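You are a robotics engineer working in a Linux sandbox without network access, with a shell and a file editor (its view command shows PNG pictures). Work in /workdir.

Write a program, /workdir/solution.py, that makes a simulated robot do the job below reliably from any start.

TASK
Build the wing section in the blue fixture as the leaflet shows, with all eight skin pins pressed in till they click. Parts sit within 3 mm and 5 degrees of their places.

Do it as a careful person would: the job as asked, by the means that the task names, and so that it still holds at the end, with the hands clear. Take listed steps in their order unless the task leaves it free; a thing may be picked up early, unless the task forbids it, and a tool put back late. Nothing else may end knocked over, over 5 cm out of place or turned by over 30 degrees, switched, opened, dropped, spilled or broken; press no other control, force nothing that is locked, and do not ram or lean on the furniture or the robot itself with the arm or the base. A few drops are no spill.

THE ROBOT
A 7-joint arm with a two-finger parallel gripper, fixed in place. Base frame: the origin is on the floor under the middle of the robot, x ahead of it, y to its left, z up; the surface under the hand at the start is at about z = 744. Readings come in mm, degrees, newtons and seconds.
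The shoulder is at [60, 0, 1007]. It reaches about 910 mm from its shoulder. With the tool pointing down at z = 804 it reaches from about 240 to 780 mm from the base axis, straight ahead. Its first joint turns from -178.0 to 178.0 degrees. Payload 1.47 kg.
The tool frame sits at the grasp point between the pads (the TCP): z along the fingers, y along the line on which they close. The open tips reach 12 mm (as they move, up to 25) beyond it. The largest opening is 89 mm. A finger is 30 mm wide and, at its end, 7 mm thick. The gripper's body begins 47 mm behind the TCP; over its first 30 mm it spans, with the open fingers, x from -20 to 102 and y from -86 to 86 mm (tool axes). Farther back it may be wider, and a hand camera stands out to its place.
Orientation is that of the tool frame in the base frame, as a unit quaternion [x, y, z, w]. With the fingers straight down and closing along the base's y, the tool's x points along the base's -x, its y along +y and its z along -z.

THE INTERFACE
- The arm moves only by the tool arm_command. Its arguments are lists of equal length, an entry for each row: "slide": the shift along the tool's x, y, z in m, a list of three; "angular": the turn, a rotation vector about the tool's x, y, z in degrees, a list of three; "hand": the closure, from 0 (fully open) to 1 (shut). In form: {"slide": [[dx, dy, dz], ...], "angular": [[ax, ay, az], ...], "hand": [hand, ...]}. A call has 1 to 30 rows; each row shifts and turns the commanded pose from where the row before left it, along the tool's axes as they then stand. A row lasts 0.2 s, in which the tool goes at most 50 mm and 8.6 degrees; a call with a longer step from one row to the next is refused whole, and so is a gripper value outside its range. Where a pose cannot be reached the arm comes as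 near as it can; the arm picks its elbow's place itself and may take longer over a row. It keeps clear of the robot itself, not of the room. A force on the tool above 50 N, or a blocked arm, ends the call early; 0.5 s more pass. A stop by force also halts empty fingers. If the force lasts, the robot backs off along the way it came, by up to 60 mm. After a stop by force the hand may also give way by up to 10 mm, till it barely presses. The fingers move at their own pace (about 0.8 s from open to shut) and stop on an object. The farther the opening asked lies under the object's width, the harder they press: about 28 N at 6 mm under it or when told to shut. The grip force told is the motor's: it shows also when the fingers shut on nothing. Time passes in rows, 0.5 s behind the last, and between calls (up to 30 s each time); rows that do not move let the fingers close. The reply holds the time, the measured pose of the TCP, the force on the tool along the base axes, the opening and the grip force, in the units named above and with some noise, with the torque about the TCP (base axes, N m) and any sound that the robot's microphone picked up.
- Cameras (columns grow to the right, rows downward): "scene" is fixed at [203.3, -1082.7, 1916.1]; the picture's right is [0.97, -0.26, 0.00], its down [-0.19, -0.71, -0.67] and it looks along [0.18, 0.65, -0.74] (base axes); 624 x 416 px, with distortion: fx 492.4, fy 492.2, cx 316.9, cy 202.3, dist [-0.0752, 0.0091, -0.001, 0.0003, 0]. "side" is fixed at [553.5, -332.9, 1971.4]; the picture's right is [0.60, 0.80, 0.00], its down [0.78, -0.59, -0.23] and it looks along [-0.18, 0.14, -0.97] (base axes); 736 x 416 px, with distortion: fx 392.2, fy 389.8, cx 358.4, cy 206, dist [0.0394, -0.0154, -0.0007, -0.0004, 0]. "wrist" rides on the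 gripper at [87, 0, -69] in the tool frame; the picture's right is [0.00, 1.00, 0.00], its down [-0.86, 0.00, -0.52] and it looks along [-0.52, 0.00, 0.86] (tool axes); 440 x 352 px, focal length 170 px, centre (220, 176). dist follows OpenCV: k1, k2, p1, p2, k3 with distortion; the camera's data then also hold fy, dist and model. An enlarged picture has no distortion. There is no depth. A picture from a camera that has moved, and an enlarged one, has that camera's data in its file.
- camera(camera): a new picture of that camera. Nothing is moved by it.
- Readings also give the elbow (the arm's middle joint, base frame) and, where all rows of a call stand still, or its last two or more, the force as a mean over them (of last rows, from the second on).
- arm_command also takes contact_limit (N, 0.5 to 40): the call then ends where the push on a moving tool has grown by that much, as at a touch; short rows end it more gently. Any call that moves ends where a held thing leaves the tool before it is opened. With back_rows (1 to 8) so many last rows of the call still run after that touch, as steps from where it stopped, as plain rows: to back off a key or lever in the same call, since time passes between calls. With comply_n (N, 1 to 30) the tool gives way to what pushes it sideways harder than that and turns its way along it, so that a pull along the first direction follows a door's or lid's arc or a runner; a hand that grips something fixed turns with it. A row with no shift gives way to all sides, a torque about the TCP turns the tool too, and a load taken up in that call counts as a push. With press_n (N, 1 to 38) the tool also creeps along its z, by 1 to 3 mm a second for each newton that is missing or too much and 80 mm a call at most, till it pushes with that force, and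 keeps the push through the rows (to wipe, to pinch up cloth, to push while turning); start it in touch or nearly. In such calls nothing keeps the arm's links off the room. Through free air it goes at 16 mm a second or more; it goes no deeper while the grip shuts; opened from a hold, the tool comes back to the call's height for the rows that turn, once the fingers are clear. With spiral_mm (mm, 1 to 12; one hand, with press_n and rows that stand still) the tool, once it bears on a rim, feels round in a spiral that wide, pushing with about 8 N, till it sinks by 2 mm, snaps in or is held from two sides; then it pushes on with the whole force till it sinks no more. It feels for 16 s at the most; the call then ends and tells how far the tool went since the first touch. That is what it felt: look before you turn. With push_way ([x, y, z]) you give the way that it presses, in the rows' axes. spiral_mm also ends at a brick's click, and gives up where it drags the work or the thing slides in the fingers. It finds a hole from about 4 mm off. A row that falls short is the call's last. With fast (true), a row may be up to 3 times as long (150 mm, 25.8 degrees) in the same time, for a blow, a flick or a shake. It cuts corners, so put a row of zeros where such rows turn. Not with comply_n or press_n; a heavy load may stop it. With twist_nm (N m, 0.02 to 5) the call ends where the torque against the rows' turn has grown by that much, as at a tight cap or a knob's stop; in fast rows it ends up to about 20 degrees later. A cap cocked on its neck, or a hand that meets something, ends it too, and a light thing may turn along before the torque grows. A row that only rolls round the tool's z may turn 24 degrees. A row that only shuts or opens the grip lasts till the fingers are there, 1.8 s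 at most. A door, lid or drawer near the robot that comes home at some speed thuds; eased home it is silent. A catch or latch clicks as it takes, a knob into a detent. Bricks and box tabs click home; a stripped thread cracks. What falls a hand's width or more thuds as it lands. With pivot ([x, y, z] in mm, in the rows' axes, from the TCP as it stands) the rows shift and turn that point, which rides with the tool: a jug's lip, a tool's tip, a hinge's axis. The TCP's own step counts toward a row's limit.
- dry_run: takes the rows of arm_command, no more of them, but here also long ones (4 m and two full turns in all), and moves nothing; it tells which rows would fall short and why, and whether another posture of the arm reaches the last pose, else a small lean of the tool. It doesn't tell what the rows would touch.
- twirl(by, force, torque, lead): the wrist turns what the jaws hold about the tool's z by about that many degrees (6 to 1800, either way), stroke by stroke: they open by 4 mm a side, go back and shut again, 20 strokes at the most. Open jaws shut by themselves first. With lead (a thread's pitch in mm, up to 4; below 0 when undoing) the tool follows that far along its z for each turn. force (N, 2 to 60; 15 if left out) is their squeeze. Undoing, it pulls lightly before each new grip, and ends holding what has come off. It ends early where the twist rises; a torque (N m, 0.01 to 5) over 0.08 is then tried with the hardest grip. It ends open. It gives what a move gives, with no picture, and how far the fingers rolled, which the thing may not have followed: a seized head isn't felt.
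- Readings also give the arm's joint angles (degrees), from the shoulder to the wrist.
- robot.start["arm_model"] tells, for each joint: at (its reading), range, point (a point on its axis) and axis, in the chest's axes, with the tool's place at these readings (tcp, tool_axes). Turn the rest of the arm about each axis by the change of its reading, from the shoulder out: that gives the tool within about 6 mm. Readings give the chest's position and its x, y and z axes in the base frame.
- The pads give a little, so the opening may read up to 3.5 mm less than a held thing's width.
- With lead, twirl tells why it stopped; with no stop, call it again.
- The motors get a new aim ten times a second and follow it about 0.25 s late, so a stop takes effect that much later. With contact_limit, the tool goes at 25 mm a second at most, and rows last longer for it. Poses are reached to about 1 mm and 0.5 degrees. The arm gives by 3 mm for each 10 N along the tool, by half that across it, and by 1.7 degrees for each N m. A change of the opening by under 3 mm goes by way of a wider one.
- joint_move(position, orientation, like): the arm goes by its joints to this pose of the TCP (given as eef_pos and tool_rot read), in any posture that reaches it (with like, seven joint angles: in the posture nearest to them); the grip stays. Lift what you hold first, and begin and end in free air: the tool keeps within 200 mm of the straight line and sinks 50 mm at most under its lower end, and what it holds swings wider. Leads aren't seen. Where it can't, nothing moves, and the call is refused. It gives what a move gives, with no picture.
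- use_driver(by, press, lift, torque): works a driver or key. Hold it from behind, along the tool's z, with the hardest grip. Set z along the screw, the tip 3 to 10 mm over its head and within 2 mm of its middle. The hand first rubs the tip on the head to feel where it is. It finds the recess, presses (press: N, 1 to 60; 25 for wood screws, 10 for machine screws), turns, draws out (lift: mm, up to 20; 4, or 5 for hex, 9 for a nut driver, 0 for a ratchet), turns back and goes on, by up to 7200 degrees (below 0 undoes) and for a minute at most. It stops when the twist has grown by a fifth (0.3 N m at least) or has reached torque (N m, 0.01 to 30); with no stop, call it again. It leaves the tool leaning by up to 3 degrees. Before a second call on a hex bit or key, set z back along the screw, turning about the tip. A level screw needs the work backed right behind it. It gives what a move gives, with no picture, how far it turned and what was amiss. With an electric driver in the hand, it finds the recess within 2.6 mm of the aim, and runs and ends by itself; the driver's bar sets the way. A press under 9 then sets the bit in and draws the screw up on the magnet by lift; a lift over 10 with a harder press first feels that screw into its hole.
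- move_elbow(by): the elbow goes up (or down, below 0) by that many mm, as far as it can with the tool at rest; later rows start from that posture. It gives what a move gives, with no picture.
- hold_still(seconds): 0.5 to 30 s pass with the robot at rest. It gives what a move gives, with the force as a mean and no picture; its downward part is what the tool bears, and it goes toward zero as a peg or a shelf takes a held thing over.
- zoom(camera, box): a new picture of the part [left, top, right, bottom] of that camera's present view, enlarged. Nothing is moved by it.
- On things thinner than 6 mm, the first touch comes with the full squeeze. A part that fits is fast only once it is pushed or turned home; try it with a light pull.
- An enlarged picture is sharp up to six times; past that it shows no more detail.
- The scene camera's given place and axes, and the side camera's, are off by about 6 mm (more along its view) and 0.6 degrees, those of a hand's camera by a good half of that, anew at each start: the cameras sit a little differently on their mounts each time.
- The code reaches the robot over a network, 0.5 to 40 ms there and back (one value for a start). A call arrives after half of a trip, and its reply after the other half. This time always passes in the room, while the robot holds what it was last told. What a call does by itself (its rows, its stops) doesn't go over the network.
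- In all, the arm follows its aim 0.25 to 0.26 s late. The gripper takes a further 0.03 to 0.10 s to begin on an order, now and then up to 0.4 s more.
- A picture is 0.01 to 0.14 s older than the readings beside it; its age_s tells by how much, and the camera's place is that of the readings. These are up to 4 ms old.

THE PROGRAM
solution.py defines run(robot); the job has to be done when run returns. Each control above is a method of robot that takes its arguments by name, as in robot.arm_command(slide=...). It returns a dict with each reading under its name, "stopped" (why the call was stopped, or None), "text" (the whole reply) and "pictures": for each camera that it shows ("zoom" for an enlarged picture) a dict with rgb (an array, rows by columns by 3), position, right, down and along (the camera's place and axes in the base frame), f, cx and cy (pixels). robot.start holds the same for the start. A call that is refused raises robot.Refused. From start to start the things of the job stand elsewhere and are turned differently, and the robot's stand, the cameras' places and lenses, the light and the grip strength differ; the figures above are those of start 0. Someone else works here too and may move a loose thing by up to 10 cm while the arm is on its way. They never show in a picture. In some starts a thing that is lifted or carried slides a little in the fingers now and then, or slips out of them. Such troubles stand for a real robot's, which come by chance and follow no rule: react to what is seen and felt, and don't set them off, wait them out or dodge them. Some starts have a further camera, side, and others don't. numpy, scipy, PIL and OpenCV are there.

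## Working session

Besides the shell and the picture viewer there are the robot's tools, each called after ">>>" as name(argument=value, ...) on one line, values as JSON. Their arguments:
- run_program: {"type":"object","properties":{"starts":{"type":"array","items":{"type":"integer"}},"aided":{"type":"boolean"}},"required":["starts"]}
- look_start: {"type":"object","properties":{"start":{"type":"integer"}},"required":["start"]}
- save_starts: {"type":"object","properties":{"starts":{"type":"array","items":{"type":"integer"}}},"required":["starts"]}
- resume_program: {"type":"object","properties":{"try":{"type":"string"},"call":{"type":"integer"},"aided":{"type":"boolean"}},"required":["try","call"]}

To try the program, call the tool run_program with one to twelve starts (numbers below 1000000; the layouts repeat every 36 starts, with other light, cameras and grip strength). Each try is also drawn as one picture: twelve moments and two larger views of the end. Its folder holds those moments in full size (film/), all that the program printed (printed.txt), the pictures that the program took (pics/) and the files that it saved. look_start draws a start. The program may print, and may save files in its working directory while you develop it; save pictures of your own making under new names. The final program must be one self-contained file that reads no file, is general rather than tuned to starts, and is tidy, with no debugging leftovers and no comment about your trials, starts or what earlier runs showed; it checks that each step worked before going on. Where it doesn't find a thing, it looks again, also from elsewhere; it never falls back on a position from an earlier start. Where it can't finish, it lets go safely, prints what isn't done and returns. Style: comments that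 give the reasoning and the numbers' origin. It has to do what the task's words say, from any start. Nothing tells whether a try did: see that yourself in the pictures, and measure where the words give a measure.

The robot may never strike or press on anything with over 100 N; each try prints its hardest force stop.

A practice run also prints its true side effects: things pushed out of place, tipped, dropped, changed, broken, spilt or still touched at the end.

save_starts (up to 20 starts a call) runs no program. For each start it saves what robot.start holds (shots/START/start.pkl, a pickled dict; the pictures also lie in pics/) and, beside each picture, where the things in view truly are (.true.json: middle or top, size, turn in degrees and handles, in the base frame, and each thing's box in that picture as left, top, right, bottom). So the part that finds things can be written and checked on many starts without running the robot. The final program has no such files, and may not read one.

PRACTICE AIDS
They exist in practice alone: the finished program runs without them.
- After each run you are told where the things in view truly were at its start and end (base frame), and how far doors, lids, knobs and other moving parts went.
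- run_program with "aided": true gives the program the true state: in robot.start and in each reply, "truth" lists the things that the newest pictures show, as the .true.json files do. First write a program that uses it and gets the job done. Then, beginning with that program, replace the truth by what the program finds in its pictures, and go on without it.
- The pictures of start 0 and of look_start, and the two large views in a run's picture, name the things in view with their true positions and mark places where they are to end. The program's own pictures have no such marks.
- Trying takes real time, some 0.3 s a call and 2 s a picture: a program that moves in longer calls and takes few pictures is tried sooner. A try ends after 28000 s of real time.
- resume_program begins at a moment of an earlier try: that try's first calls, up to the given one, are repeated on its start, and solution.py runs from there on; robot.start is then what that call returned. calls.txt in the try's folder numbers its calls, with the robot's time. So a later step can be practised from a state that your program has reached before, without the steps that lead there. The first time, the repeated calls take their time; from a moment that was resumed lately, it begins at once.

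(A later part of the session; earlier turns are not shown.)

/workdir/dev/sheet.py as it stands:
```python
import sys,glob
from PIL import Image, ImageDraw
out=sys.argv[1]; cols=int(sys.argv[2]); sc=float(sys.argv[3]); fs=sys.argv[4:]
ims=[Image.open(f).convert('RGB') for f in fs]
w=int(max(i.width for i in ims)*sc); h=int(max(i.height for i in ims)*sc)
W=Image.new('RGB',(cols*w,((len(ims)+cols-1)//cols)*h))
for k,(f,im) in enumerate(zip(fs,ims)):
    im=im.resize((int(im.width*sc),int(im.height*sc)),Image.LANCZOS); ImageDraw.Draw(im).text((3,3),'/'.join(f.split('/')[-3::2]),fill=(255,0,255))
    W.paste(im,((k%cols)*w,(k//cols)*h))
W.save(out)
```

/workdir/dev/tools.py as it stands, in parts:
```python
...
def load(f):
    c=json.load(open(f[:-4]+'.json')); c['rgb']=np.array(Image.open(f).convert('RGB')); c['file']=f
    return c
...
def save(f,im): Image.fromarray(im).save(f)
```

View /workdir/pics/s1.png

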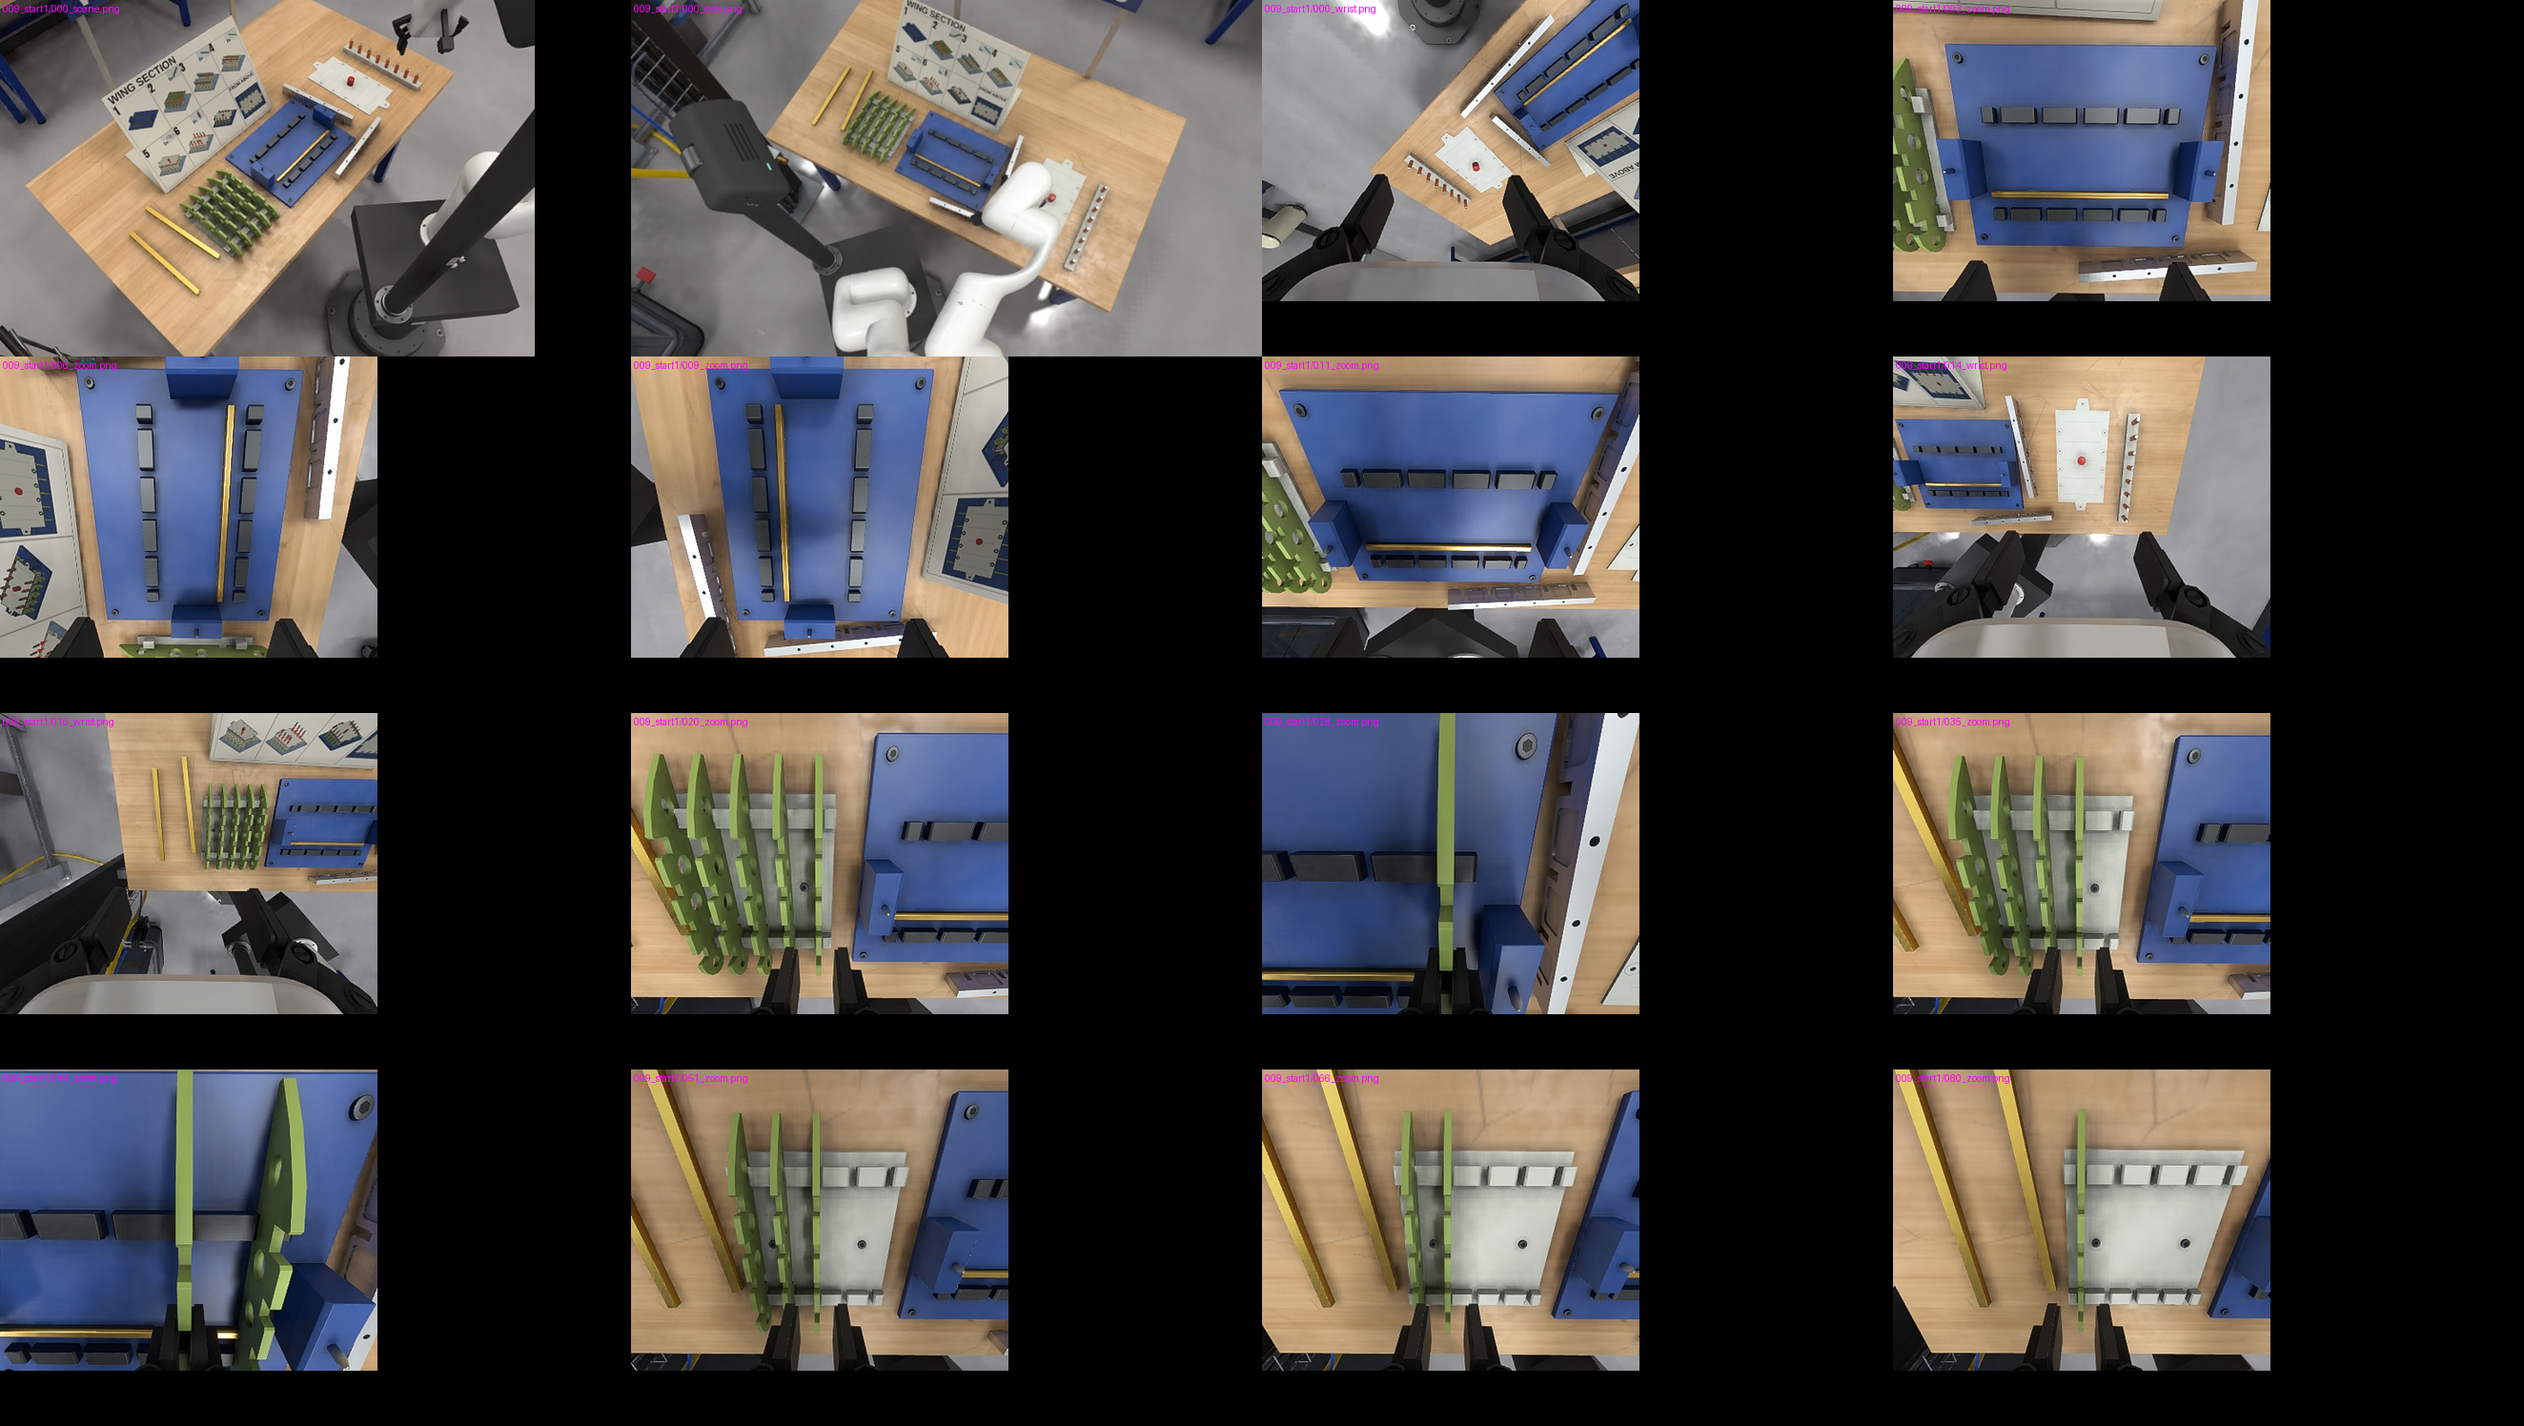

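```bash
cd /workdir; python3 dev/sheet.py pics/s1.png 4 0.9 $(ls runs/009_start1/pics/*.png | tail -10)
```

```text
(no output)
```

View /workdir/pics/s1.png

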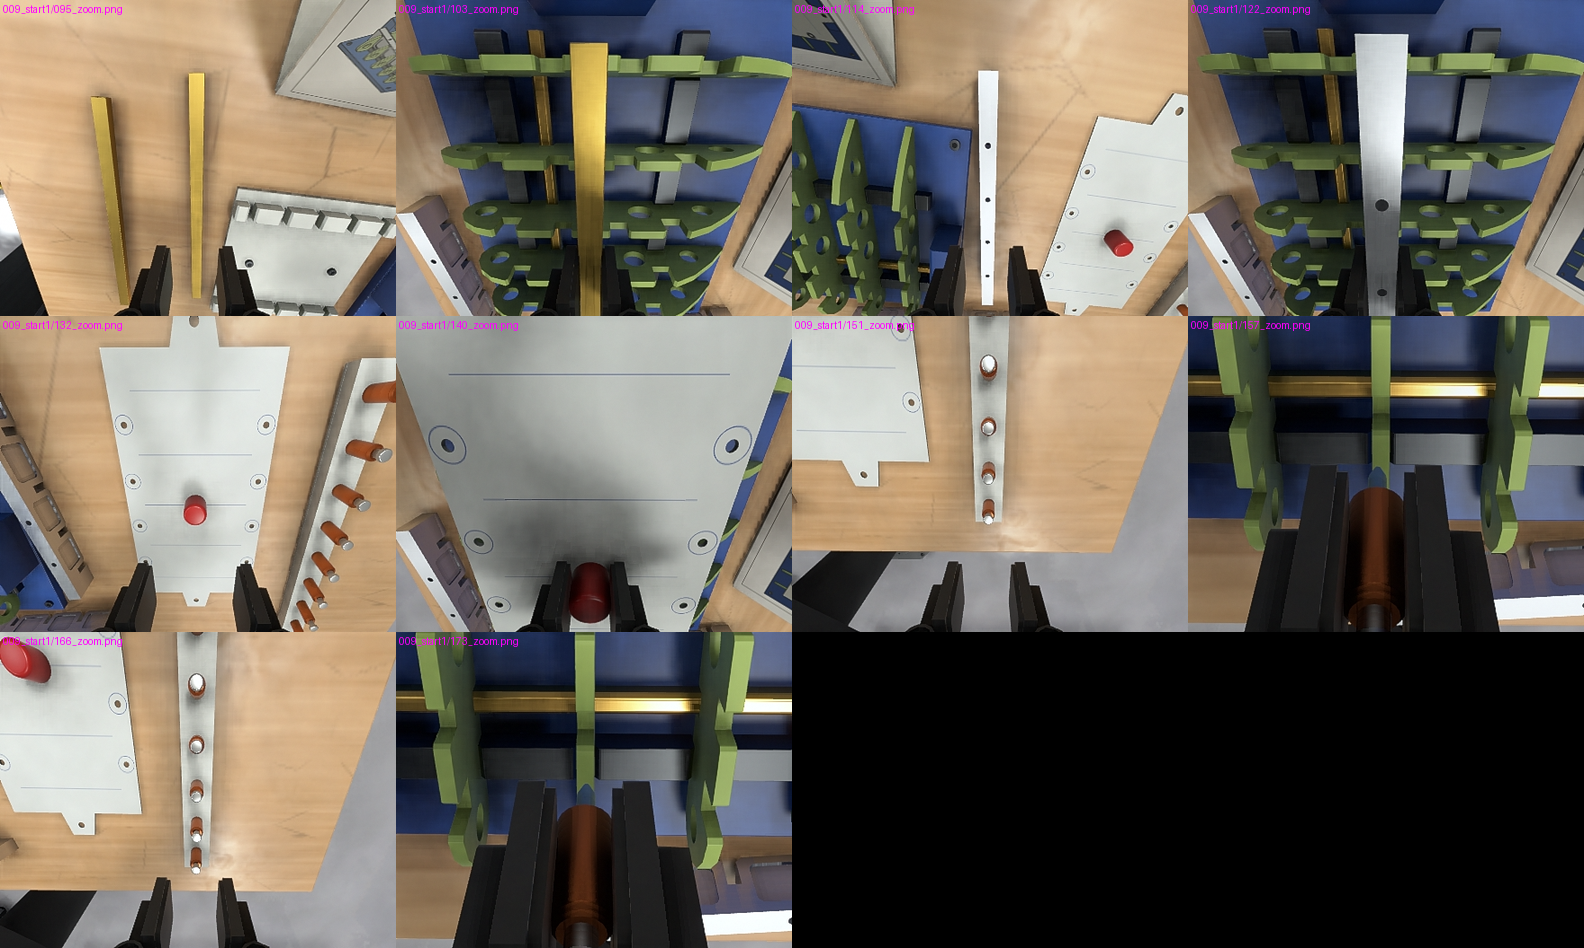

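```bash
cd /workdir; cat > dev/c1.py <<'E'
import pickle,numpy as np,cv2
from scipy.spatial.transform import Rotation as Rot
np.set_printoptions(suppress=True,linewidth=200,precision=2)
for s in range(20):
    st=pickle.load(open(f'shots/{s}/start.pkl','rb')); c=st['pictures']['wrist']
    R=Rot.from_quat(st['tool_rot']).as_matrix(); p=np.array(st['eef_pos'])
    im=c['rgb'].astype(float)+4; a=np.log(im[...,0]/im[...,1]); b=np.log(im[...,2]/im[...,1])
    m=(a>0.05)&(b<-0.08)&(im[...,1]>90)
    g=(abs(a)<0.1)&(abs(b)<0.1)&(im[...,1]>90)
    print(s,R.T@(c['position']-p),R.T@c['along'],c['f'],c['cx'],c['cy'],c['rgb'].shape,'wood',np.median(c['rgb'][m],0),np.array([np.median(a[m]),np.median(b[m])]),'grey',np.array([np.median(a[g]),np.median(b[g])]),p,list(st['pictures']))
print(st.keys(), c.keys(), st['pictures']['scene'].keys())
import json
print({t['name'] for t in json.load(open('shots/1/pics/000_scene.true.json'))} if 1 else 0)
M=pickle.load(open('runs/009_start1/meta.pkl','rb')); print({k:v for k,v in M[0]['pic'].items() if k!='rgb'}); print(M[0]['truth'][0])
E
python3 dev/c1.py
```

```text
0 [ 85.9   -0.03 -69.  ] [-0.52  0.    0.86] 170.4 220.0 176.0 (352, 440, 3) wood [205. 160. 121.] [ 0.23 -0.28] grey [ 0.06 -0.02] [ 385.6  109.9 1103.5] ['scene', 'wrist', 'side']
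1 [ 87.6    0.12 -68.7 ] [-0.52  0.    0.86] 170.4 220.0 176.0 (352, 440, 3) wood [199. 164. 123.] [ 0.18 -0.27] grey [0.   0.01] [ 398.9   65.9 1063.4] ['scene', 'wrist', 'side']
2 [ 87.3   0.9 -68.9] [-0.52 -0.    0.86] 170.4 220.0 176.0 (352, 440, 3) wood [211. 170. 131.] [ 0.21 -0.25] grey [0.04 0.  ] [ 362.3  138.1 1030.1] ['scene', 'wrist', 'side']
3 [ 85.8  -0.6 -69. ] [-0.52  0.    0.86] 170.4 220.0 176.0 (352, 440, 3) wood [189. 146. 112.] [ 0.25 -0.26] grey [0.07 0.01] [ 353.9  212.  1105.2] ['scene', 'wrist', 'side']
4 [ 86.6  -0.6 -69. ] [-0.52 -0.    0.86] 170.4 220.0 176.0 (352, 440, 3) wood [197. 162. 127.] [ 0.18 -0.24] grey [0.01 0.01] [ 384.1  371.2 1068.8] ['scene', 'wrist', 'side']
5 [ 86.   -0.7 -67.6] [-0.52 -0.    0.86] 170.4 220.0 176.0 (352, 440, 3) wood [189. 157. 120.] [ 0.18 -0.25] grey [0.   0.02] [ 481.6  -89.5 1103.1] ['scene', 'wrist', 'side']
6 [ 86.1   0.5 -69. ] [-0.52  0.    0.86] 170.4 220.0 176.0 (352, 440, 3) wood [218. 176. 137.] [ 0.21 -0.24] grey [0.02 0.05] [ 397.2 -227.6 1082.9] ['scene', 'wrist', 'side']
7 [ 87.5  -0.6 -68.9] [-0.52  0.    0.86] 170.4 220.0 176.0 (352, 440, 3) wood [200. 159. 121.] [ 0.22 -0.26] grey [0.03 0.03] [ 364.9 -162.9 1078. ] ['scene', 'wrist', 'side']
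8 [ 87.8   0.2 -68.7] [-0.52 -0.    0.86] 170.4 220.0 176.0 (352, 440, 3) wood [211. 168. 131.] [ 0.22 -0.24] grey [0.04 0.01] [ 459.8   34.9 1046.4] ['scene', 'wrist', 'side']
9 [ 86.9  -0.8 -68.6] [-0.52  0.    0.86] 170.4 220.0 176.0 (352, 440, 3) wood [242. 201. 154.] [ 0.17 -0.26] grey [0. 0.] [ 461.5  209.1 1074.6] ['scene', 'wrist', 'side']
10 [ 86.1   0.2 -68.7] [-0.52  0.    0.86] 170.4 220.0 176.0 (352, 440, 3) wood [231. 188. 143.] [ 0.19 -0.26] grey [0.03 0.  ] [ 299.9  299.9 1038.6] ['scene', 'wrist', 'side']
11 [ 86.6   1.3 -68.8] [-0.52 -0.    0.86] 170.4 220.0 176.0 (352, 440, 3) wood [206. 166. 124.] [ 0.2  -0.28] grey [ 0.02 -0.03] [ 382.7  372.2 1096.3] ['scene', 'wrist', 'side']
12 [ 85.8   0.9 -69.1] [-0.52 -0.    0.86] 170.4 220.0 176.0 (352, 440, 3) wood [236. 180. 132.] [ 0.25 -0.29] grey [ 0.09 -0.05] [ 138.9  443.  1109. ] ['scene', 'wrist', 'side']
13 [ 86.4  -0.6 -68.8] [-0.52 -0.    0.86] 170.4 220.0 176.0 (352, 440, 3) wood [201. 175. 140.] [ 0.13 -0.21] grey [-0.04  0.05] [ 362.1  358.1 1047.3] ['scene', 'wrist', 'side']
14 [ 85.9   0.8 -68.8] [-0.52 -0.    0.86] 170.4 220.0 176.0 (352, 440, 3) wood [207. 165. 122.] [ 0.22 -0.29] grey [ 0.06 -0.03] [ 115.7  371.2 1027.6] ['scene', 'wrist', 'side']
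15 [ 87.2   0.8 -68.8] [-0.52  0.    0.86] 170.4 220.0 176.0 (352, 440, 3) wood [237. 192. 146.] [ 0.2  -0.26] grey [ 0.03 -0.01] [ 396.5  238.5 1039.3] ['scene', 'wrist', 'side']
16 [ 86.    -0.06 -68.9 ] [-0.52 -0.    0.86] 170.4 220.0 176.0 (352, 440, 3) wood [199. 159. 118.] [ 0.22 -0.29] grey [ 0.04 -0.03] [ 430.4 -259.9 1080.5] ['scene', 'wrist', 'side']
17 [ 86.9   1.1 -68.8] [-0.52 -0.    0.86] 170.4 220.0 176.0 (352, 440, 3) wood [188. 155. 115.] [ 0.18 -0.28] grey [0. 0.] [ 429.4   28.2 1079.5] ['scene', 'wrist', 'side']
18 [ 86.    0.5 -68.7] [-0.52 -0.    0.86] 170.4 220.0 176.0 (352, 440, 3) wood [193. 153. 113.] [ 0.22 -0.29] grey [ 0.04 -0.03] [ 386.3   34.7 1063.4] ['scene', 'wrist', 'side']
19 [ 86.8   0.7 -68.9] [-0.52 -0.    0.86] 170.4 220.0 176.0 (352, 440, 3) wood [215. 177. 137.] [ 0.19 -0.25] grey [0.01 0.  ] [ 383.3    7.  1072.4] ['scene', 'wrist', 'side']
dict_keys(['stopped', 'text', 'time_s', 'eef_pos', 'tool_rot', 'contact_force', 'wrist_torque', 'finger_gap', 'gripper_force', 'joint angles', 'elbow', 'chest position', 'chest axes', 'pictures', 'arm_model']) dict_keys(['position', 'right', 'down', 'along', 'f', 'cx', 'cy', 'age_s', 'rgb']) dict_keys(['position', 'right', 'down', 'along', 'f', 'cx', 'cy', 'fy', 'dist', 'model', 'age_s', 'rgb'])Traceback (most recent call last):
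  File "/workdir/dev/c1.py", line 13, in <module>
    print({t['name'] for t in json.load(open('shots/1/pics/000_scene.true.json'))} if 1 else 0)
           ~^^^^^^^^
TypeError: string indices must be integers, not 'str'
```

```bash
cd /workdir; cat > dev/c2.py <<'E'
import pickle,numpy as np,cv2,json
from scipy.spatial.transform import Rotation as Rot
np.set_printoptions(suppress=True,linewidth=200,precision=2)
for s in (1,8):
  M=pickle.load(open(f'runs/009_start{s}/meta.pkl','rb'))
  for m in M[:12]+M[-3:]:
    c=m['pic']; R=m['R']; Rc=np.array([c['right'],c['down'],c['along']]).T
    print(s,m['tag'],R.T@(c['position']-m['p']),Rot.from_matrix(R.T@Rc@Rot.from_euler('yz',[0,0]).as_matrix()).as_euler('zyx',degrees=True),c['f'],c['cx'],c['cy'])
print(M[0]['truth'][0]); j=json.load(open('shots/1/pics/000_scene.true.json')); print(j.keys(), {t['name'] for t in j['things']} if 'things' in j else '')
E
python3 dev/c2.py
```

```text
1 calib [ 86.37  -0.93 -68.9 ] [ 89.91 -31.26  -0.14] 254.9 220.0 263.4
1 calib [ 85.62   0.52 -69.3 ] [ 89.88 -31.16  -0.05] 254.9 220.0 263.4
1 calib [ 87.31  -0.46 -68.61] [ 89.97 -31.15   0.03] 254.9 220.0 263.4
1 calib [ 86.48  -0.75 -68.68] [ 89.9  -31.08  -0.06] 254.9 220.0 263.4
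1 survey [ 85.87  -1.22 -68.96] [ 89.83 -31.14  -0.1 ] 170.4 220.0 176.0
1 survey [ 86.33  -0.68 -68.69] [ 89.92 -31.21  -0.  ] 170.4 220.0 176.0
1 hover wing rib [ 86.22  -0.73 -68.78] [ 89.99 -31.21   0.05] 243.4 220.0 251.4
1 held wing rib [ 86.11  -1.02 -68.73] [ 89.89 -31.09  -0.13] 243.4 220.0 251.4
1 hover wing rib [ 85.96  -1.3  -69.03] [ 89.89 -31.09  -0.07] 243.4 220.0 251.4
1 held wing rib [ 85.97  -0.74 -68.73] [ 89.89 -31.09  -0.11] 243.4 220.0 251.4
1 hover wing rib [ 86.33  -0.96 -68.79] [ 89.83 -31.04  -0.09] 243.4 220.0 251.4
1 hover wing rib [ 86.34  -0.88 -68.9 ] [ 89.98 -31.15  -0.02] 243.4 220.0 251.4
1 held skin pin [ 86.32  -0.68 -68.84] [ 89.99 -31.18   0.  ] 681.4 220.0 104.0
1 hover skin pin [ 86.06  -0.59 -68.5 ] [ 89.99 -31.11  -0.04] 243.4 220.0 251.4
1 held skin pin [ 86.76  -0.75 -68.6 ] [ 89.87 -31.11  -0.08] 681.4 220.0 104.0
8 calib [ 85.61  -0.25 -69.15] [ 90.1  -31.13   0.02] 254.9 220.0 263.4
8 calib [ 86.37   1.09 -69.14] [ 90.06 -31.01  -0.03] 254.9 220.0 263.4
8 calib [ 86.36  -1.29 -68.86] [ 90.06 -31.18  -0.03] 254.9 220.0 263.4
8 calib [ 85.69  -0.29 -68.31] [ 90.05 -31.19  -0.  ] 254.9 220.0 263.4
8 survey [ 85.6   -0.5  -68.86] [ 90.1  -31.18  -0.02] 170.4 220.0 176.0
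8 survey [ 85.34  -0.24 -68.9 ] [ 90.06 -31.1   -0.  ] 170.4 220.0 176.0
8 hover wing rib [ 85.7   -0.06 -68.6 ] [ 90.09 -31.18  -0.  ] 243.4 220.0 251.4
8 held wing rib [ 85.7    0.14 -68.7 ] [ 90.08 -31.16  -0.05] 243.4 220.0 251.4
8 hover wing rib [ 85.4   -0.16 -68.9 ] [ 90.07 -31.21  -0.05] 243.4 220.0 251.4
8 held wing rib [ 85.76  -0.26 -68.87] [ 90.08 -31.14  -0.07] 243.4 220.0 251.4
8 hover wing rib [ 85.76  -0.16 -68.77] [ 90.11 -31.14  -0.03] 243.4 220.0 251.4
8 hover wing rib [ 85.76  -0.34 -68.57] [ 90.09 -31.18  -0.05] 243.4 220.0 251.4
8 held skin pin [ 85.44  -0.27 -68.53] [ 90.13 -31.15   0.01] 681.4 220.0 104.0
8 hover skin pin [ 86.04  -0.55 -68.43] [ 89.96 -31.19  -0.16] 243.4 220.0 251.4
8 held skin pin [ 85.5   -0.03 -68.7 ] [ 90.09 -31.17   0.02] 681.4 220.0 104.0
{'name': 'wing rib', 'centre': [402.0, 288.0, 773.0], 'size': [6.0, 231.0, 50.0], 'yaw': -90.0, 'tilt': 0, 'foot_top_z': [748.0, 798.0]}
dict_keys(['time_s', 'things']) {'skin pin', 'skin panel', 'wing spar', 'wing rib', 'stringer'}
```

```bash
mkdir -p /workdir/src && cd /workdir && cat > src/10_geometry.py <<'E'
# ---------------------------------------------------------------- poses and shapes
# Lengths are in mm and angles in degrees. A pose is a 4 x 4 matrix.


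def pose(p=(0, 0, 0), R=None):
    T = np.eye(4)
    T[:3, 3] = p
    if R is not None:
        T[:3, :3] = R
    return T


def shift(x=0.0, y=0.0, z=0.0):
    return pose((x, y, z))


def turn(axis, angle):
    return pose(R=Rotation.from_euler(axis, angle, degrees=True).as_matrix())


def nudge(d):
    """The pose for a shift d[:3] and a rotation vector d[3:]."""
    return pose(d[:3], Rotation.from_rotvec(d[3:], degrees=True).as_matrix())


def offset(A, B):
    """Shift and rotation vector that lead from pose A to pose B, in A's axes."""
    D = inv(A) @ B
    return np.r_[D[:3, 3], Rotation.from_matrix(D[:3, :3]).as_rotvec(degrees=True)]


def apply(T, points):
    return np.asarray(points, float) @ T[:3, :3].T + T[:3, 3]


def heading(v):
    return np.degrees(np.arctan2(v[1], v[0]))


def unit(v):
    return v / np.maximum(norm(v, axis=-1, keepdims=True), 1e-9)


def circle(u, v, r, n=20):
    a = np.arange(n) * 2 * np.pi / n
    return np.c_[u + r * np.cos(a), v + r * np.sin(a)]


def prism(outline, axis, lo, hi):
    """Faces (corners, normal) and edges (two ends, two normals) of an outline drawn out along an axis."""
    flat = np.array(outline, float)
    ends = [np.insert(flat, axis, h, axis=1) for h in (lo, hi)]
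    e = np.eye(3)[axis]
    sides = unit(np.cross(np.roll(ends[0], -1, 0) - ends[0], e))
    sides *= np.sign(np.sum(sides * (ends[0] - ends[0].mean(0)) * norm(np.roll(flat, -1, 0) - flat, axis=1)[:, None]))
    faces, edges = [(ends[0], -e), (ends[1], e)], []
    for i, n in enumerate(sides):
        j = (i + 1) % len(flat)
        faces.append((np.array([ends[0][i], ends[0][j], ends[1][j], ends[1][i]]), n))
        edges += [(ends[0][i], ends[0][j], n, -e), (ends[1][i], ends[1][j], n, e),
                  (ends[0][i], ends[1][i], n, sides[i - 1])]
    return faces, edges


def box(x0, x1, y0, y1, z0, z1):
    return prism([(x0, y0), (x1, y0), (x1, y1), (x0, y1)], 2, z0, z1)


def mark(outline, axis, level, side=1):
    """A line drawn on a face, such as a hole's rim: edges without faces."""
    ring = np.insert(np.array(outline, float), axis, level, axis=1)
    n = side * np.eye(3)[axis]
    return [], [(a, b, n, n) for a, b in zip(ring, np.roll(ring, -1, 0))]


class Shape:
    """A body as the camera sees it: its faces, and points along its edges."""

    def __init__(self, pieces, step=4.0):
        """pieces: (colour, prism) pairs; a piece without a colour only hides what lies behind it."""
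        self.faces, rows, colours = [], [], []
        for colour, (faces, edges) in pieces:
            self.faces += [(corners, n, colour) for corners, n in faces]
            for a, b, n1, n2 in edges if colour else []:
                count = max(1, round(norm(b - a) / step))
                for s in (np.arange(count) + 0.5) / count:
                    rows.append((a + s * (b - a), unit(b - a), n1, n2))
                    colours.append(colour)
        self.points, self.tangents, self.n1, self.n2 = np.array(rows).reshape(-1, 4, 3).transpose(1, 0, 2)
        self.colours = np.array(colours)
        self.drawn = np.sum(self.n1 * self.n2, 1) > 0.9999
        self.sharp = np.sum(self.n1 * self.n2, 1) < 0.87
E
cat > src/00_head.py <<'E'
import cv2
import numpy as np
from numpy.linalg import inv, norm
from scipy.spatial.transform import Rotation

E
cat > dev/c3.py <<'E'
import pickle,numpy as np,cv2,json
import matplotlib; matplotlib.use('Agg'); import matplotlib.pyplot as plt
fig,ax=plt.subplots(2,3,figsize=(15,10))
for k,s in enumerate((1,2,4,7,8,13)):
  M=pickle.load(open(f'runs/009_start{s}/meta.pkl','rb'))
  px=np.concatenate([cv2.blur(m['pic']['rgb'],(2,2))[::3,::3].reshape(-1,3) for m in M]).astype(float)
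  px=px[px.max(1)>35]; im=px+4
  a=np.log(im[:,0]/im[:,1]); b=np.log(im[:,2]/im[:,1]); A=ax.flat[k]
  A.scatter(a,b,c=px/255,s=1,lw=0); A.set_xlim(-0.9,1.6); A.set_ylim(-1.6,1); A.grid(); A.set_title(str(s))
plt.tight_layout(); plt.savefig('pics/s1.png',dpi=90)
E
python3 dev/c3.py
```

```text
Traceback (most recent call last):
  File "/workdir/dev/c3.py", line 2, in <module>
    import matplotlib; matplotlib.use('Agg'); import matplotlib.pyplot as plt
    ^^^^^^^^^^^^^^^^^
ModuleNotFoundError: No module named 'matplotlib'
```

```bash
cd /workdir; cat > dev/c3.py <<'E'
import pickle,numpy as np,cv2,json
from PIL import Image
T=[]
for k,s in enumerate((1,2,4,7,8,13)):
  M=pickle.load(open(f'runs/009_start{s}/meta.pkl','rb'))
  px=np.concatenate([cv2.blur(m['pic']['rgb'],(2,2))[::3,::3].reshape(-1,3) for m in M]).astype(float)
  px=px[px.max(1)>35]; im=px+4
  a=np.log(im[:,0]/im[:,1]); b=np.log(im[:,2]/im[:,1]); A=np.full((480,480,3),255,np.uint8)
  for g in np.arange(-1.6,1.6,0.2):
    x=int((g+0.9)*190); y=int((1-g)*190); c=(120,120,120) if abs(g)<.01 else (225,225,225)
    cv2.line(A,(x,0),(x,480),c); cv2.line(A,(0,y),(480,y),c); cv2.putText(A,'%.1f'%g,(x-8,475),0,0.3,(0,0,0)); cv2.putText(A,'%.1f'%g,(0,y),0,0.3,(0,0,0))
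  x=np.clip((a+0.9)*190,0,479).astype(int); y=np.clip((1-b)*190,0,479).astype(int); A[y,x]=px; T.append(A)
Image.fromarray(np.vstack([np.hstack(T[:3]),np.hstack(T[3:])])).save('pics/s1.png')
E
python3 dev/c3.py
```

```text
(no output)
```

View /workdir/pics/s1.png

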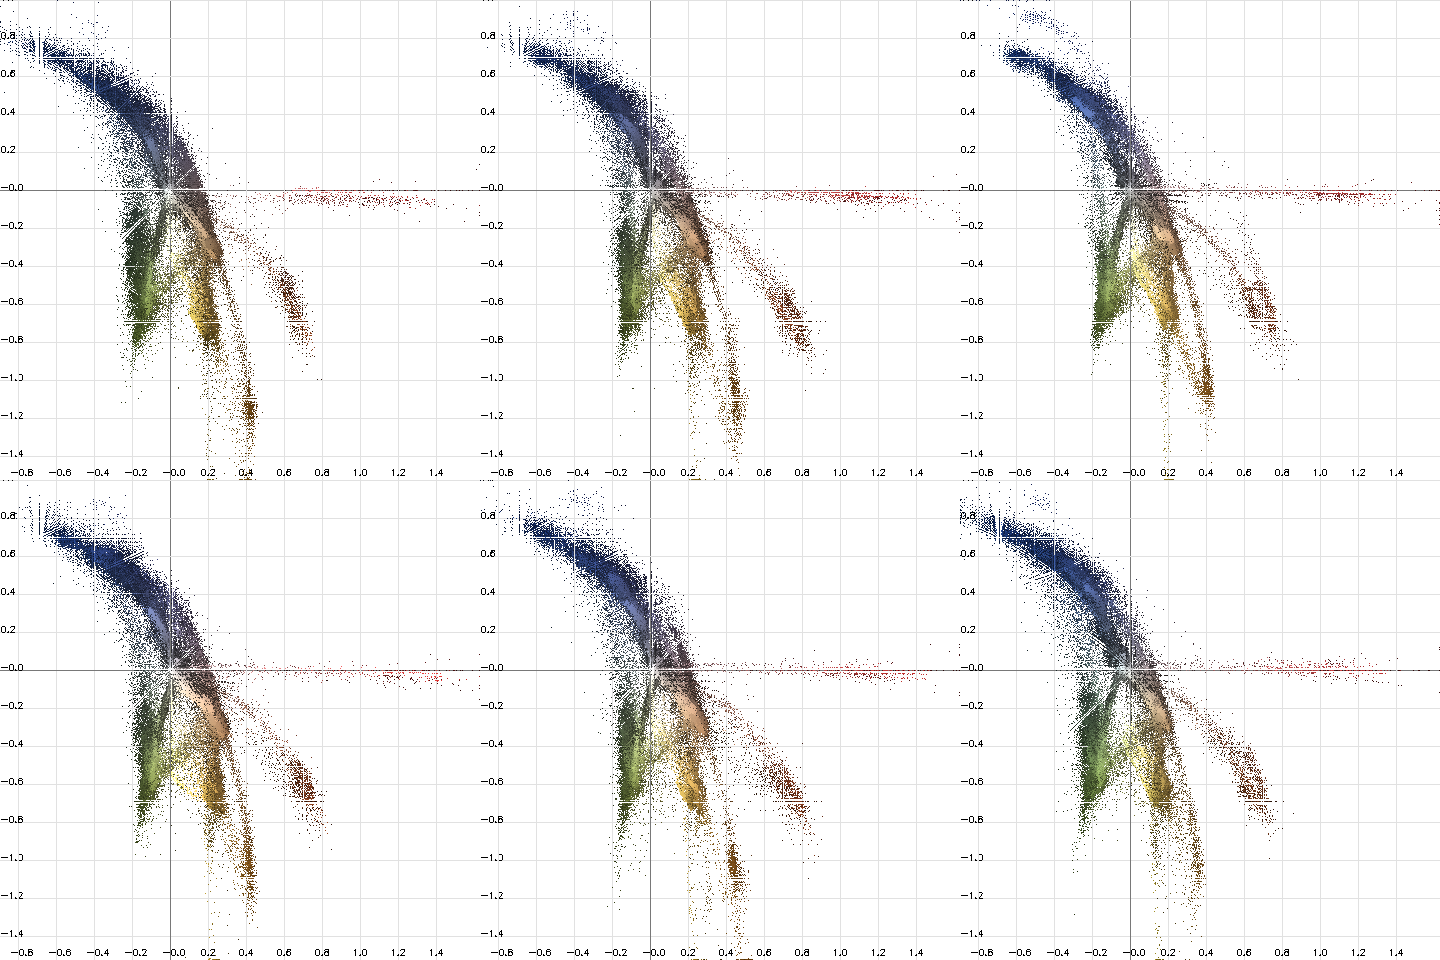

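```bash
cd /workdir && cat > src/30_vision.py <<'E'
# ---------------------------------------------------------------- pictures

WOOD = np.array([0.20, -0.26])  # the bench top's ln(R/G) and ln(B/G) under neutral light


def ramp(x, lo, hi):
    return np.clip((x - lo) / (hi - lo), 0, 1)


def sample(image, uv):
    """The image at picture coordinates (pixel middles lie at whole numbers plus a half)."""
    at = (uv - 0.5).astype(np.float32)
    return cv2.remap(image, at[..., 0], at[..., 1], cv2.INTER_LINEAR, borderMode=cv2.BORDER_REPLICATE)


class View:
    """One picture with its camera's pose (x right, y down, z along the view)."""

    def __init__(self, picture, cast=None):
        self.rgb = picture["rgb"].astype(np.float32)
        self.smooth = cv2.GaussianBlur(self.rgb, (0, 0), 0.6)
        self.h, self.w = self.rgb.shape[:2]
        self.f, self.centre = picture["f"], np.array([picture["cx"], picture["cy"]])
        self.dist = picture.get("dist")
        axes = np.array([picture["right"], picture["down"], picture["along"]], float).T
        self.T = pose(picture["position"], Rotation.from_matrix(axes).as_matrix())
        # Ratios of the channels do not change with shade or exposure; the 4 calms the grain in the dark.
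        logs = np.log(self.smooth + 4)
        self.chroma = logs[..., [0, 2]] - logs[..., [1]]
        self.cast = self.wood_cast() if cast is None else cast
        self.hand = []  # (shape, pose) of the fingers and what they hold: they hide the scene
        self.maps = {}

    def wood_cast(self):
        """The camera's colour cast, from the bench top that fills much of every picture."""
        wood = (norm(self.chroma - WOOD, axis=2) < 0.15) & (self.smooth[..., 1] > 90)
        return np.median(self.chroma[wood], 0) - WOOD if wood.sum() > 2000 else np.zeros(2)

    def colour(self, name):
        """For each pixel, from 0 to 1, how much it looks like that material."""
        if name not in self.maps:
            a, b = np.moveaxis(self.chroma - self.cast, 2, 0)
            light = self.smooth.max(2)
            rules = {
                "blue": lambda: ramp(b - a, 0.15, 0.35) * ramp(b, 0.08, 0.2),
                "green": lambda: ramp(-a, -0.02, 0.06) * ramp(-b, 0.1, 0.25),
                "gold": lambda: ramp(-b - 0.8 * a, 0.2, 0.36) * ramp(a, -0.04, 0.04),
                "orange": lambda: ramp(a + 0.4 * b, 0.15, 0.3) * ramp(-b, 0.12, 0.28),
                "red": lambda: ramp(a, 0.35, 0.6) * ramp(b, -0.28, -0.16),
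                "white": lambda: ramp(np.hypot(a, b), 0.22, 0.12) * ramp(light, 40, 70),
                "grey": lambda: ramp(b - a, -0.36, -0.24) * ramp(b - a, 0.35, 0.2) * ramp(a, -0.14, -0.08),
                "wood": lambda: ramp(np.hypot(a - WOOD[0], b - WOOD[1]), 0.2, 0.1),
            }
            self.maps[name] = (rules[name]() * ramp(light, 20, 35)).astype(np.float32)
        return self.maps[name]

    def pixels(self, Q):
        """Picture coordinates of points in the camera's frame."""
        xy = Q[..., :2] / np.maximum(Q[..., 2:], 1e-3)
        if self.dist is not None:
            r2 = np.minimum(np.sum(xy ** 2, -1, keepdims=True), 1.5)
            xy = xy * (1 + self.dist[0] * r2 + self.dist[1] * r2 ** 2)
        return self.centre + self.f * xy

    def project(self, points):
        return self.pixels(apply(inv(self.T), points))

    def inside(self, uv, rim=0):
        return np.all((uv > rim) & (uv < np.array([self.w, self.h]) - rim), axis=-1)

    def on_level(self, uv, z):
        """Where the sight lines through these pixels meet the height z."""
        xy = (np.asarray(uv, float) - self.centre) / self.f
        rays = np.concatenate([xy, np.ones_like(xy[..., :1])], -1) @ self.T[:3, :3].T
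        return self.T[:3, 3] + rays * (z - self.T[2, 3]) / rays[..., 2:]

    def render(self, bodies):
        """For each pixel, 1 / depth of the nearest of these (shape, pose), and that one's number (or -1)."""
        near = np.zeros((self.h, self.w), np.float32)
        owner = np.full((self.h, self.w), -1, np.int16)
        for number, (shape, T) in enumerate(bodies):
            C = inv(self.T) @ T
            for corners, normal, _ in shape.faces:
                Q, n = apply(C, corners), C[:3, :3] @ normal
                d = Q[0] @ n
                if d > -1e-3 or Q[:, 2].max() < 10:
                    continue
                if Q[:, 2].min() < 10:  # cut off what lies behind the lens
                    cut = []
                    for p, q in zip(Q, np.roll(Q, -1, 0)):
                        cut += [p] if p[2] >= 10 else []
                        cut += [p + (q - p) * (10 - p[2]) / (q[2] - p[2])] if (p[2] >= 10) != (q[2] >= 10) else []
                    Q = np.array(cut)
                uv = self.pixels(Q) - 0.5
                u0, v0 = np.maximum(np.floor(uv.min(0)), 0).astype(int)
                u1, v1 = np.minimum(np.ceil(uv.max(0)) + 1, (self.w, self.h)).astype(int)
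                if u1 <= u0 or v1 <= v0:
                    continue
                cover = np.zeros((v1 - v0, u1 - u0), np.uint8)
                cv2.fillPoly(cover, [np.round((uv - (u0, v0)) * 16).astype(np.int32)], 1, shift=4)
                x = (np.arange(u0, u1) + 0.5 - self.centre[0]) / self.f
                y = (np.arange(v0, v1)[:, None] + 0.5 - self.centre[1]) / self.f
                value = np.minimum((n[0] * x + n[1] * y + n[2]) / d, 1 / Q[:, 2].min()) * cover
                wins = value > near[v0:v1, u0:u1]
                near[v0:v1, u0:u1][wins] = value[wins]
                owner[v0:v1, u0:u1][wins] = number
        return near, owner

    def edges(self, shape, T, hidden, reach):
        """Match the shape's visible edges to the picture, searching `reach` pixels to each side.

        Gives the points' numbers, their normals in the picture, the places found and a weight.
        A wide search trusts only outlines where the part's colour ends; a narrow one takes the
        steepest step of any kind, which lies on the edge without the bias of a colour threshold.
        """
        C = inv(self.T) @ T
        Q = apply(C, shape.points)
        front1, front2 = (np.sum(Q * (n @ C[:3, :3].T), 1) < 0 for n in (shape.n1, shape.n2))
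        outline = front1 != front2
        fine = reach <= 2.5
        uv = self.pixels(Q)
        wanted = outline | (front1 & front2 & (shape.sharp | shape.drawn) & fine)
        near = np.maximum(cv2.erode(self.render([(shape, T)])[0], np.ones((3, 3))), hidden)
        k = np.flatnonzero(wanted & (Q[:, 2] > 15) & self.inside(uv, 3))
        k = k[near[uv[k, 1].astype(int), uv[k, 0].astype(int)] * (Q[k, 2] - 3) < 1]
        along = self.pixels(Q[k] + shape.tangents[k] @ C[:3, :3].T) - uv[k]
        keep = norm(along, axis=1) > 0.25 * self.f / Q[k, 2]  # an edge seen end-on has no direction
        k, along = k[keep], unit(along[keep])
        if not len(k):
            return k, along, along, np.zeros(0)
        normal = along[:, ::-1] * (1, -1)
        outward = self.pixels(Q[k] + (shape.n1[k] + shape.n2[k]) @ C[:3, :3].T) - uv[k]
        normal *= np.where(np.sum(normal * outward, 1) < 0, -1, 1)[:, None]
        s = np.arange(-reach - 2, reach + 2.01, 0.5)
        lines = uv[k, None] + s[:, None] * normal[:, None]
        if fine:
            profile = sample(self.smooth, lines)
            step = norm(profile[:, 5:-3] - profile[:, 3:-5], axis=2) / 25
        else:
            profile = np.zeros(lines.shape[:2], np.float32)
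            for name in set(shape.colours[k]):
                own = shape.colours[k] == name
                profile[own] = sample(self.colour(name), lines[own])
            step = np.maximum(profile[:, :-8] + profile[:, 2:-6] - profile[:, 6:-2] - profile[:, 8:], 0)
        s = s[4:-4]
        best = np.argmax((step * (1 - 0.5 * (s / reach) ** 2))[:, 1:-1], 1) + 1
        lo, top, hi = (step[np.arange(len(k)), best + i] for i in (-1, 0, 1))
        found = s[best] + 0.5 * np.clip((lo - hi) / np.minimum(2 * (lo - 2 * top + hi), -1e-6), -1, 1)
        weight = ramp(top, 0.25, 1.2) * (abs(best - len(s) // 2) < len(s) // 2 - 1)
        return k, normal, uv[k] + found[:, None] * normal, weight


def fit(shape, T, views, free, others=(), search=(10, 5, 2.5, 2.5), eye=None):
    """Move a shape's pose T till its edges lie on those in the views.

    free: how far it may plausibly be off, as a shift and a turn about its own axes (0: known).
    With eye (the same for the camera on its mount) the views' poses are corrected as well.
    Gives the pose, the share of its visible edges that the pictures bear out, and the camera's correction.
    """
    prior = 1 / np.maximum(np.r_[free, np.zeros(6) if eye is None else eye], 1e-4) ** 2
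    hidden = [cv2.dilate(v.render(list(others) + v.hand)[0], np.ones((3, 3))) for v in views]
    moved, E, share = np.zeros(12), np.eye(4), 0.0
    for reach in search:
        matches = [v.edges(shape, T, h, reach) for v, h in zip(views, hidden)]
        weight = np.concatenate([m[3] for m in matches])
        if weight.sum() < 4:
            return T, 0.0, E
        for scale in (reach, reach / 2, reach / 4, reach / 6):
            rows, errors = [], []
            for v, (k, normal, found, _) in zip(views, matches):
                C = inv(v.T) @ T
                Q = apply(C, shape.points[k])
                g = v.f / Q[:, 2:] * np.c_[normal, -np.sum(normal * Q[:, :2], 1) / Q[:, 2]]
                h = g @ C[:3, :3]
                rows.append(np.c_[h, np.radians(np.cross(shape.points[k], h)), -g, -np.radians(np.cross(Q, g))])
                errors.append(np.sum(normal * (found - v.pixels(Q)), 1))
            J, e = np.vstack(rows), np.concatenate(errors)
            w = weight / (1 + (e / scale) ** 2) ** 2 / max(scale, 0.8) ** 2  # outliers lose their say
            d = np.linalg.solve(J.T @ (w[:, None] * J) + np.diag(prior), J.T @ (w * e) - prior * moved)
            moved += d
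            T, E = T @ nudge(d[:6]), E @ nudge(d[6:])
            for v in views if eye is not None else []:
                v.T = v.T @ nudge(d[6:])
        share = np.mean((abs(e) < 0.8) & (weight > 0.2))
    return T, share, E
E
cat > src/20_models.py <<'E'
PL=(-110,130,149)
def teeth():
    out=[]
    ys=[-118,-96,-48,0,48,96,118]
    for x in (-61,61):
        for i in range(6):
            lo=ys[i]+(3.5 if i else 0); hi=ys[i+1]-(3.5 if i<5 else 0); c=3
            out.append(("grey",prism([(lo,0),(hi,0),(hi,10-c),(hi-(c if i<5 else 0.01),10),(lo+(c if i else 0.01),10),(lo,10-c)],0,x-8,x+8)))
    return out
FIXTURE=Shape([("blue",box(PL[0],PL[1],-PL[2],PL[2],-12,0)),("gold",box(-39,-29,-118,118,0,7))]+teeth()
  +[("blue",prism([(s*123.5,0),(s*149,0),(s*149,50),(s*126.5,50),(s*123.5,47)],0,-31,31)) for s in (-1,1)],step=5)
PLATE=Shape([("blue",box(PL[0],PL[1],-PL[2],PL[2],-12,0))]+[("blue",box(-31,31,s*123.5,s*149,0,50)) for s in (-1,1)],step=5)
E
cat > dev/lib.py <<'E'
import glob,pickle,time,sys
for f in sorted(glob.glob('/workdir/src/[0-4]*.py')): exec(compile(open(f).read(),f,'exec'))
from PIL import Image
np.set_printoptions(suppress=True,linewidth=200,precision=2)
def meta(s): return pickle.load(open(f'/workdir/runs/009_start{s}/meta.pkl','rb'))
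def draw(v,bodies,z=2,others=(),box=None):
    im=cv2.resize(v.rgb.clip(0,255).astype(np.uint8),None,fx=z,fy=z,interpolation=cv2.INTER_CUBIC)
    hid=cv2.dilate(v.render(list(others)+v.hand)[0],np.ones((3,3)))
    for sh,T in bodies:
        k,n,found,w=v.edges(sh,T,hid,2.5); uv=v.project(apply(T,sh.points[k])); e=np.sum((found-uv)*n,1)
        for p,ee,ww in zip(uv,e,w):
            c=(0,255,0) if abs(ee)<0.8 and ww>0.2 else (255,0,255) if ww>0.2 else (255,255,0)
            cv2.circle(im,(int((p[0]*z-.5)*16),int((p[1]*z-.5)*16)),12,c,-1,cv2.LINE_AA,4)
    return im if box is None else im[box[1]*z:box[3]*z,box[0]*z:box[2]*z]
def show(ims,cols=2,f='/workdir/pics/s1.png'):
    h=max(i.shape[0] for i in ims); w=max(i.shape[1] for i in ims); A=np.zeros((h*((len(ims)+cols-1)//cols),w*cols,3),np.uint8)
    for k,i in enumerate(ims): A[k//cols*h:k//cols*h+i.shape[0],k%cols*w:k%cols*w+i.shape[1]]=i
    Image.fromarray(A).save(f)
def W0(M):
    ribs=[t for m in M[:6] for t in m['truth'] if t['name']=='wing rib']; yaw=ribs[0]['yaw']+90
    c=np.unique([t['centre'] for t in ribs],axis=0).mean(0)
    T=pose(c)@turn('z',yaw)@shift(-1,-265.5,0); T[2,3]=752; return T
E
cat > dev/f1.py <<'E'
exec(open('dev/lib.py').read())
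for s in (1,2,4,7,8,13):
    M=meta(s); V=[View(m['pic']) for m in M[:4]]; T0=W0(M); t=time.time()
    T,sh,E=fit(PLATE,T0,V,(20,20,10,0,0,5),search=(14,7,4,2.5,2.5),eye=(4,4,6,.6,.6,.6))
    T,sh,E2=fit(FIXTURE,T,V,(20,20,10,0,0,5),search=(2.5,2.5),eye=(4,4,6,.6,.6,.6))
    print(s,offset(T0,T),round(sh,2),offset(np.eye(4),E@E2),offset(np.eye(4),E2),V[0].cast,round(time.time()-t,1))
    if s==8: show([draw(v,[(FIXTURE,T)]) for v in V[::3]])
E
python3 dev/f1.py
```

```text
1 [-1.15  1.38 -0.88  0.   -0.    0.64] 0.54 [ 1.9   1.04  0.49 -0.43  0.08 -0.91] [ 0.3  -0.46  0.38 -0.03 -0.03 -0.1 ] [-0.01 -0.01] 0.6
2 [-0.63  1.14 -1.04 -0.   -0.   -0.23] 0.52 [ 2.7  -3.05  5.83 -0.29 -0.16  0.2 ] [ 0.38 -0.49  0.06 -0.06 -0.06 -0.01] [0.02 0.01] 0.6
4 [-0.91 -0.26 -1.02 -0.   -0.   -0.09] 0.53 [ 5.69 -3.62  0.4  -0.1  -0.2   0.41] [ 0.55 -0.16 -0.04 -0.02 -0.14  0.18] [-0.02  0.03] 0.6
7 [-0.92  0.41  0.21  0.   -0.   -0.22] 0.56 [ 1.89 -3.11 -3.27 -0.14 -0.31  0.24] [ 0.41 -0.51 -1.05 -0.13 -0.08  0.03] [0.02 0.01] 0.5
8 [-1.5   0.59 -2.78  0.    0.   -0.71] 0.52 [ 2.12 -6.05 -0.63 -0.2  -0.26  0.54] [ 1.12  0.33  0.34  0.08 -0.26  0.15] [0.01 0.05] 0.6
13 [ 0.23 -0.06 -0.97 -0.   -0.   -0.28] 0.54 [ 3.37 -4.02  2.42 -0.1  -0.12  0.4 ] [ 0.41 -0.45  0.12 -0.05 -0.07 -0.  ] [-0.06  0.04] 0.5
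```

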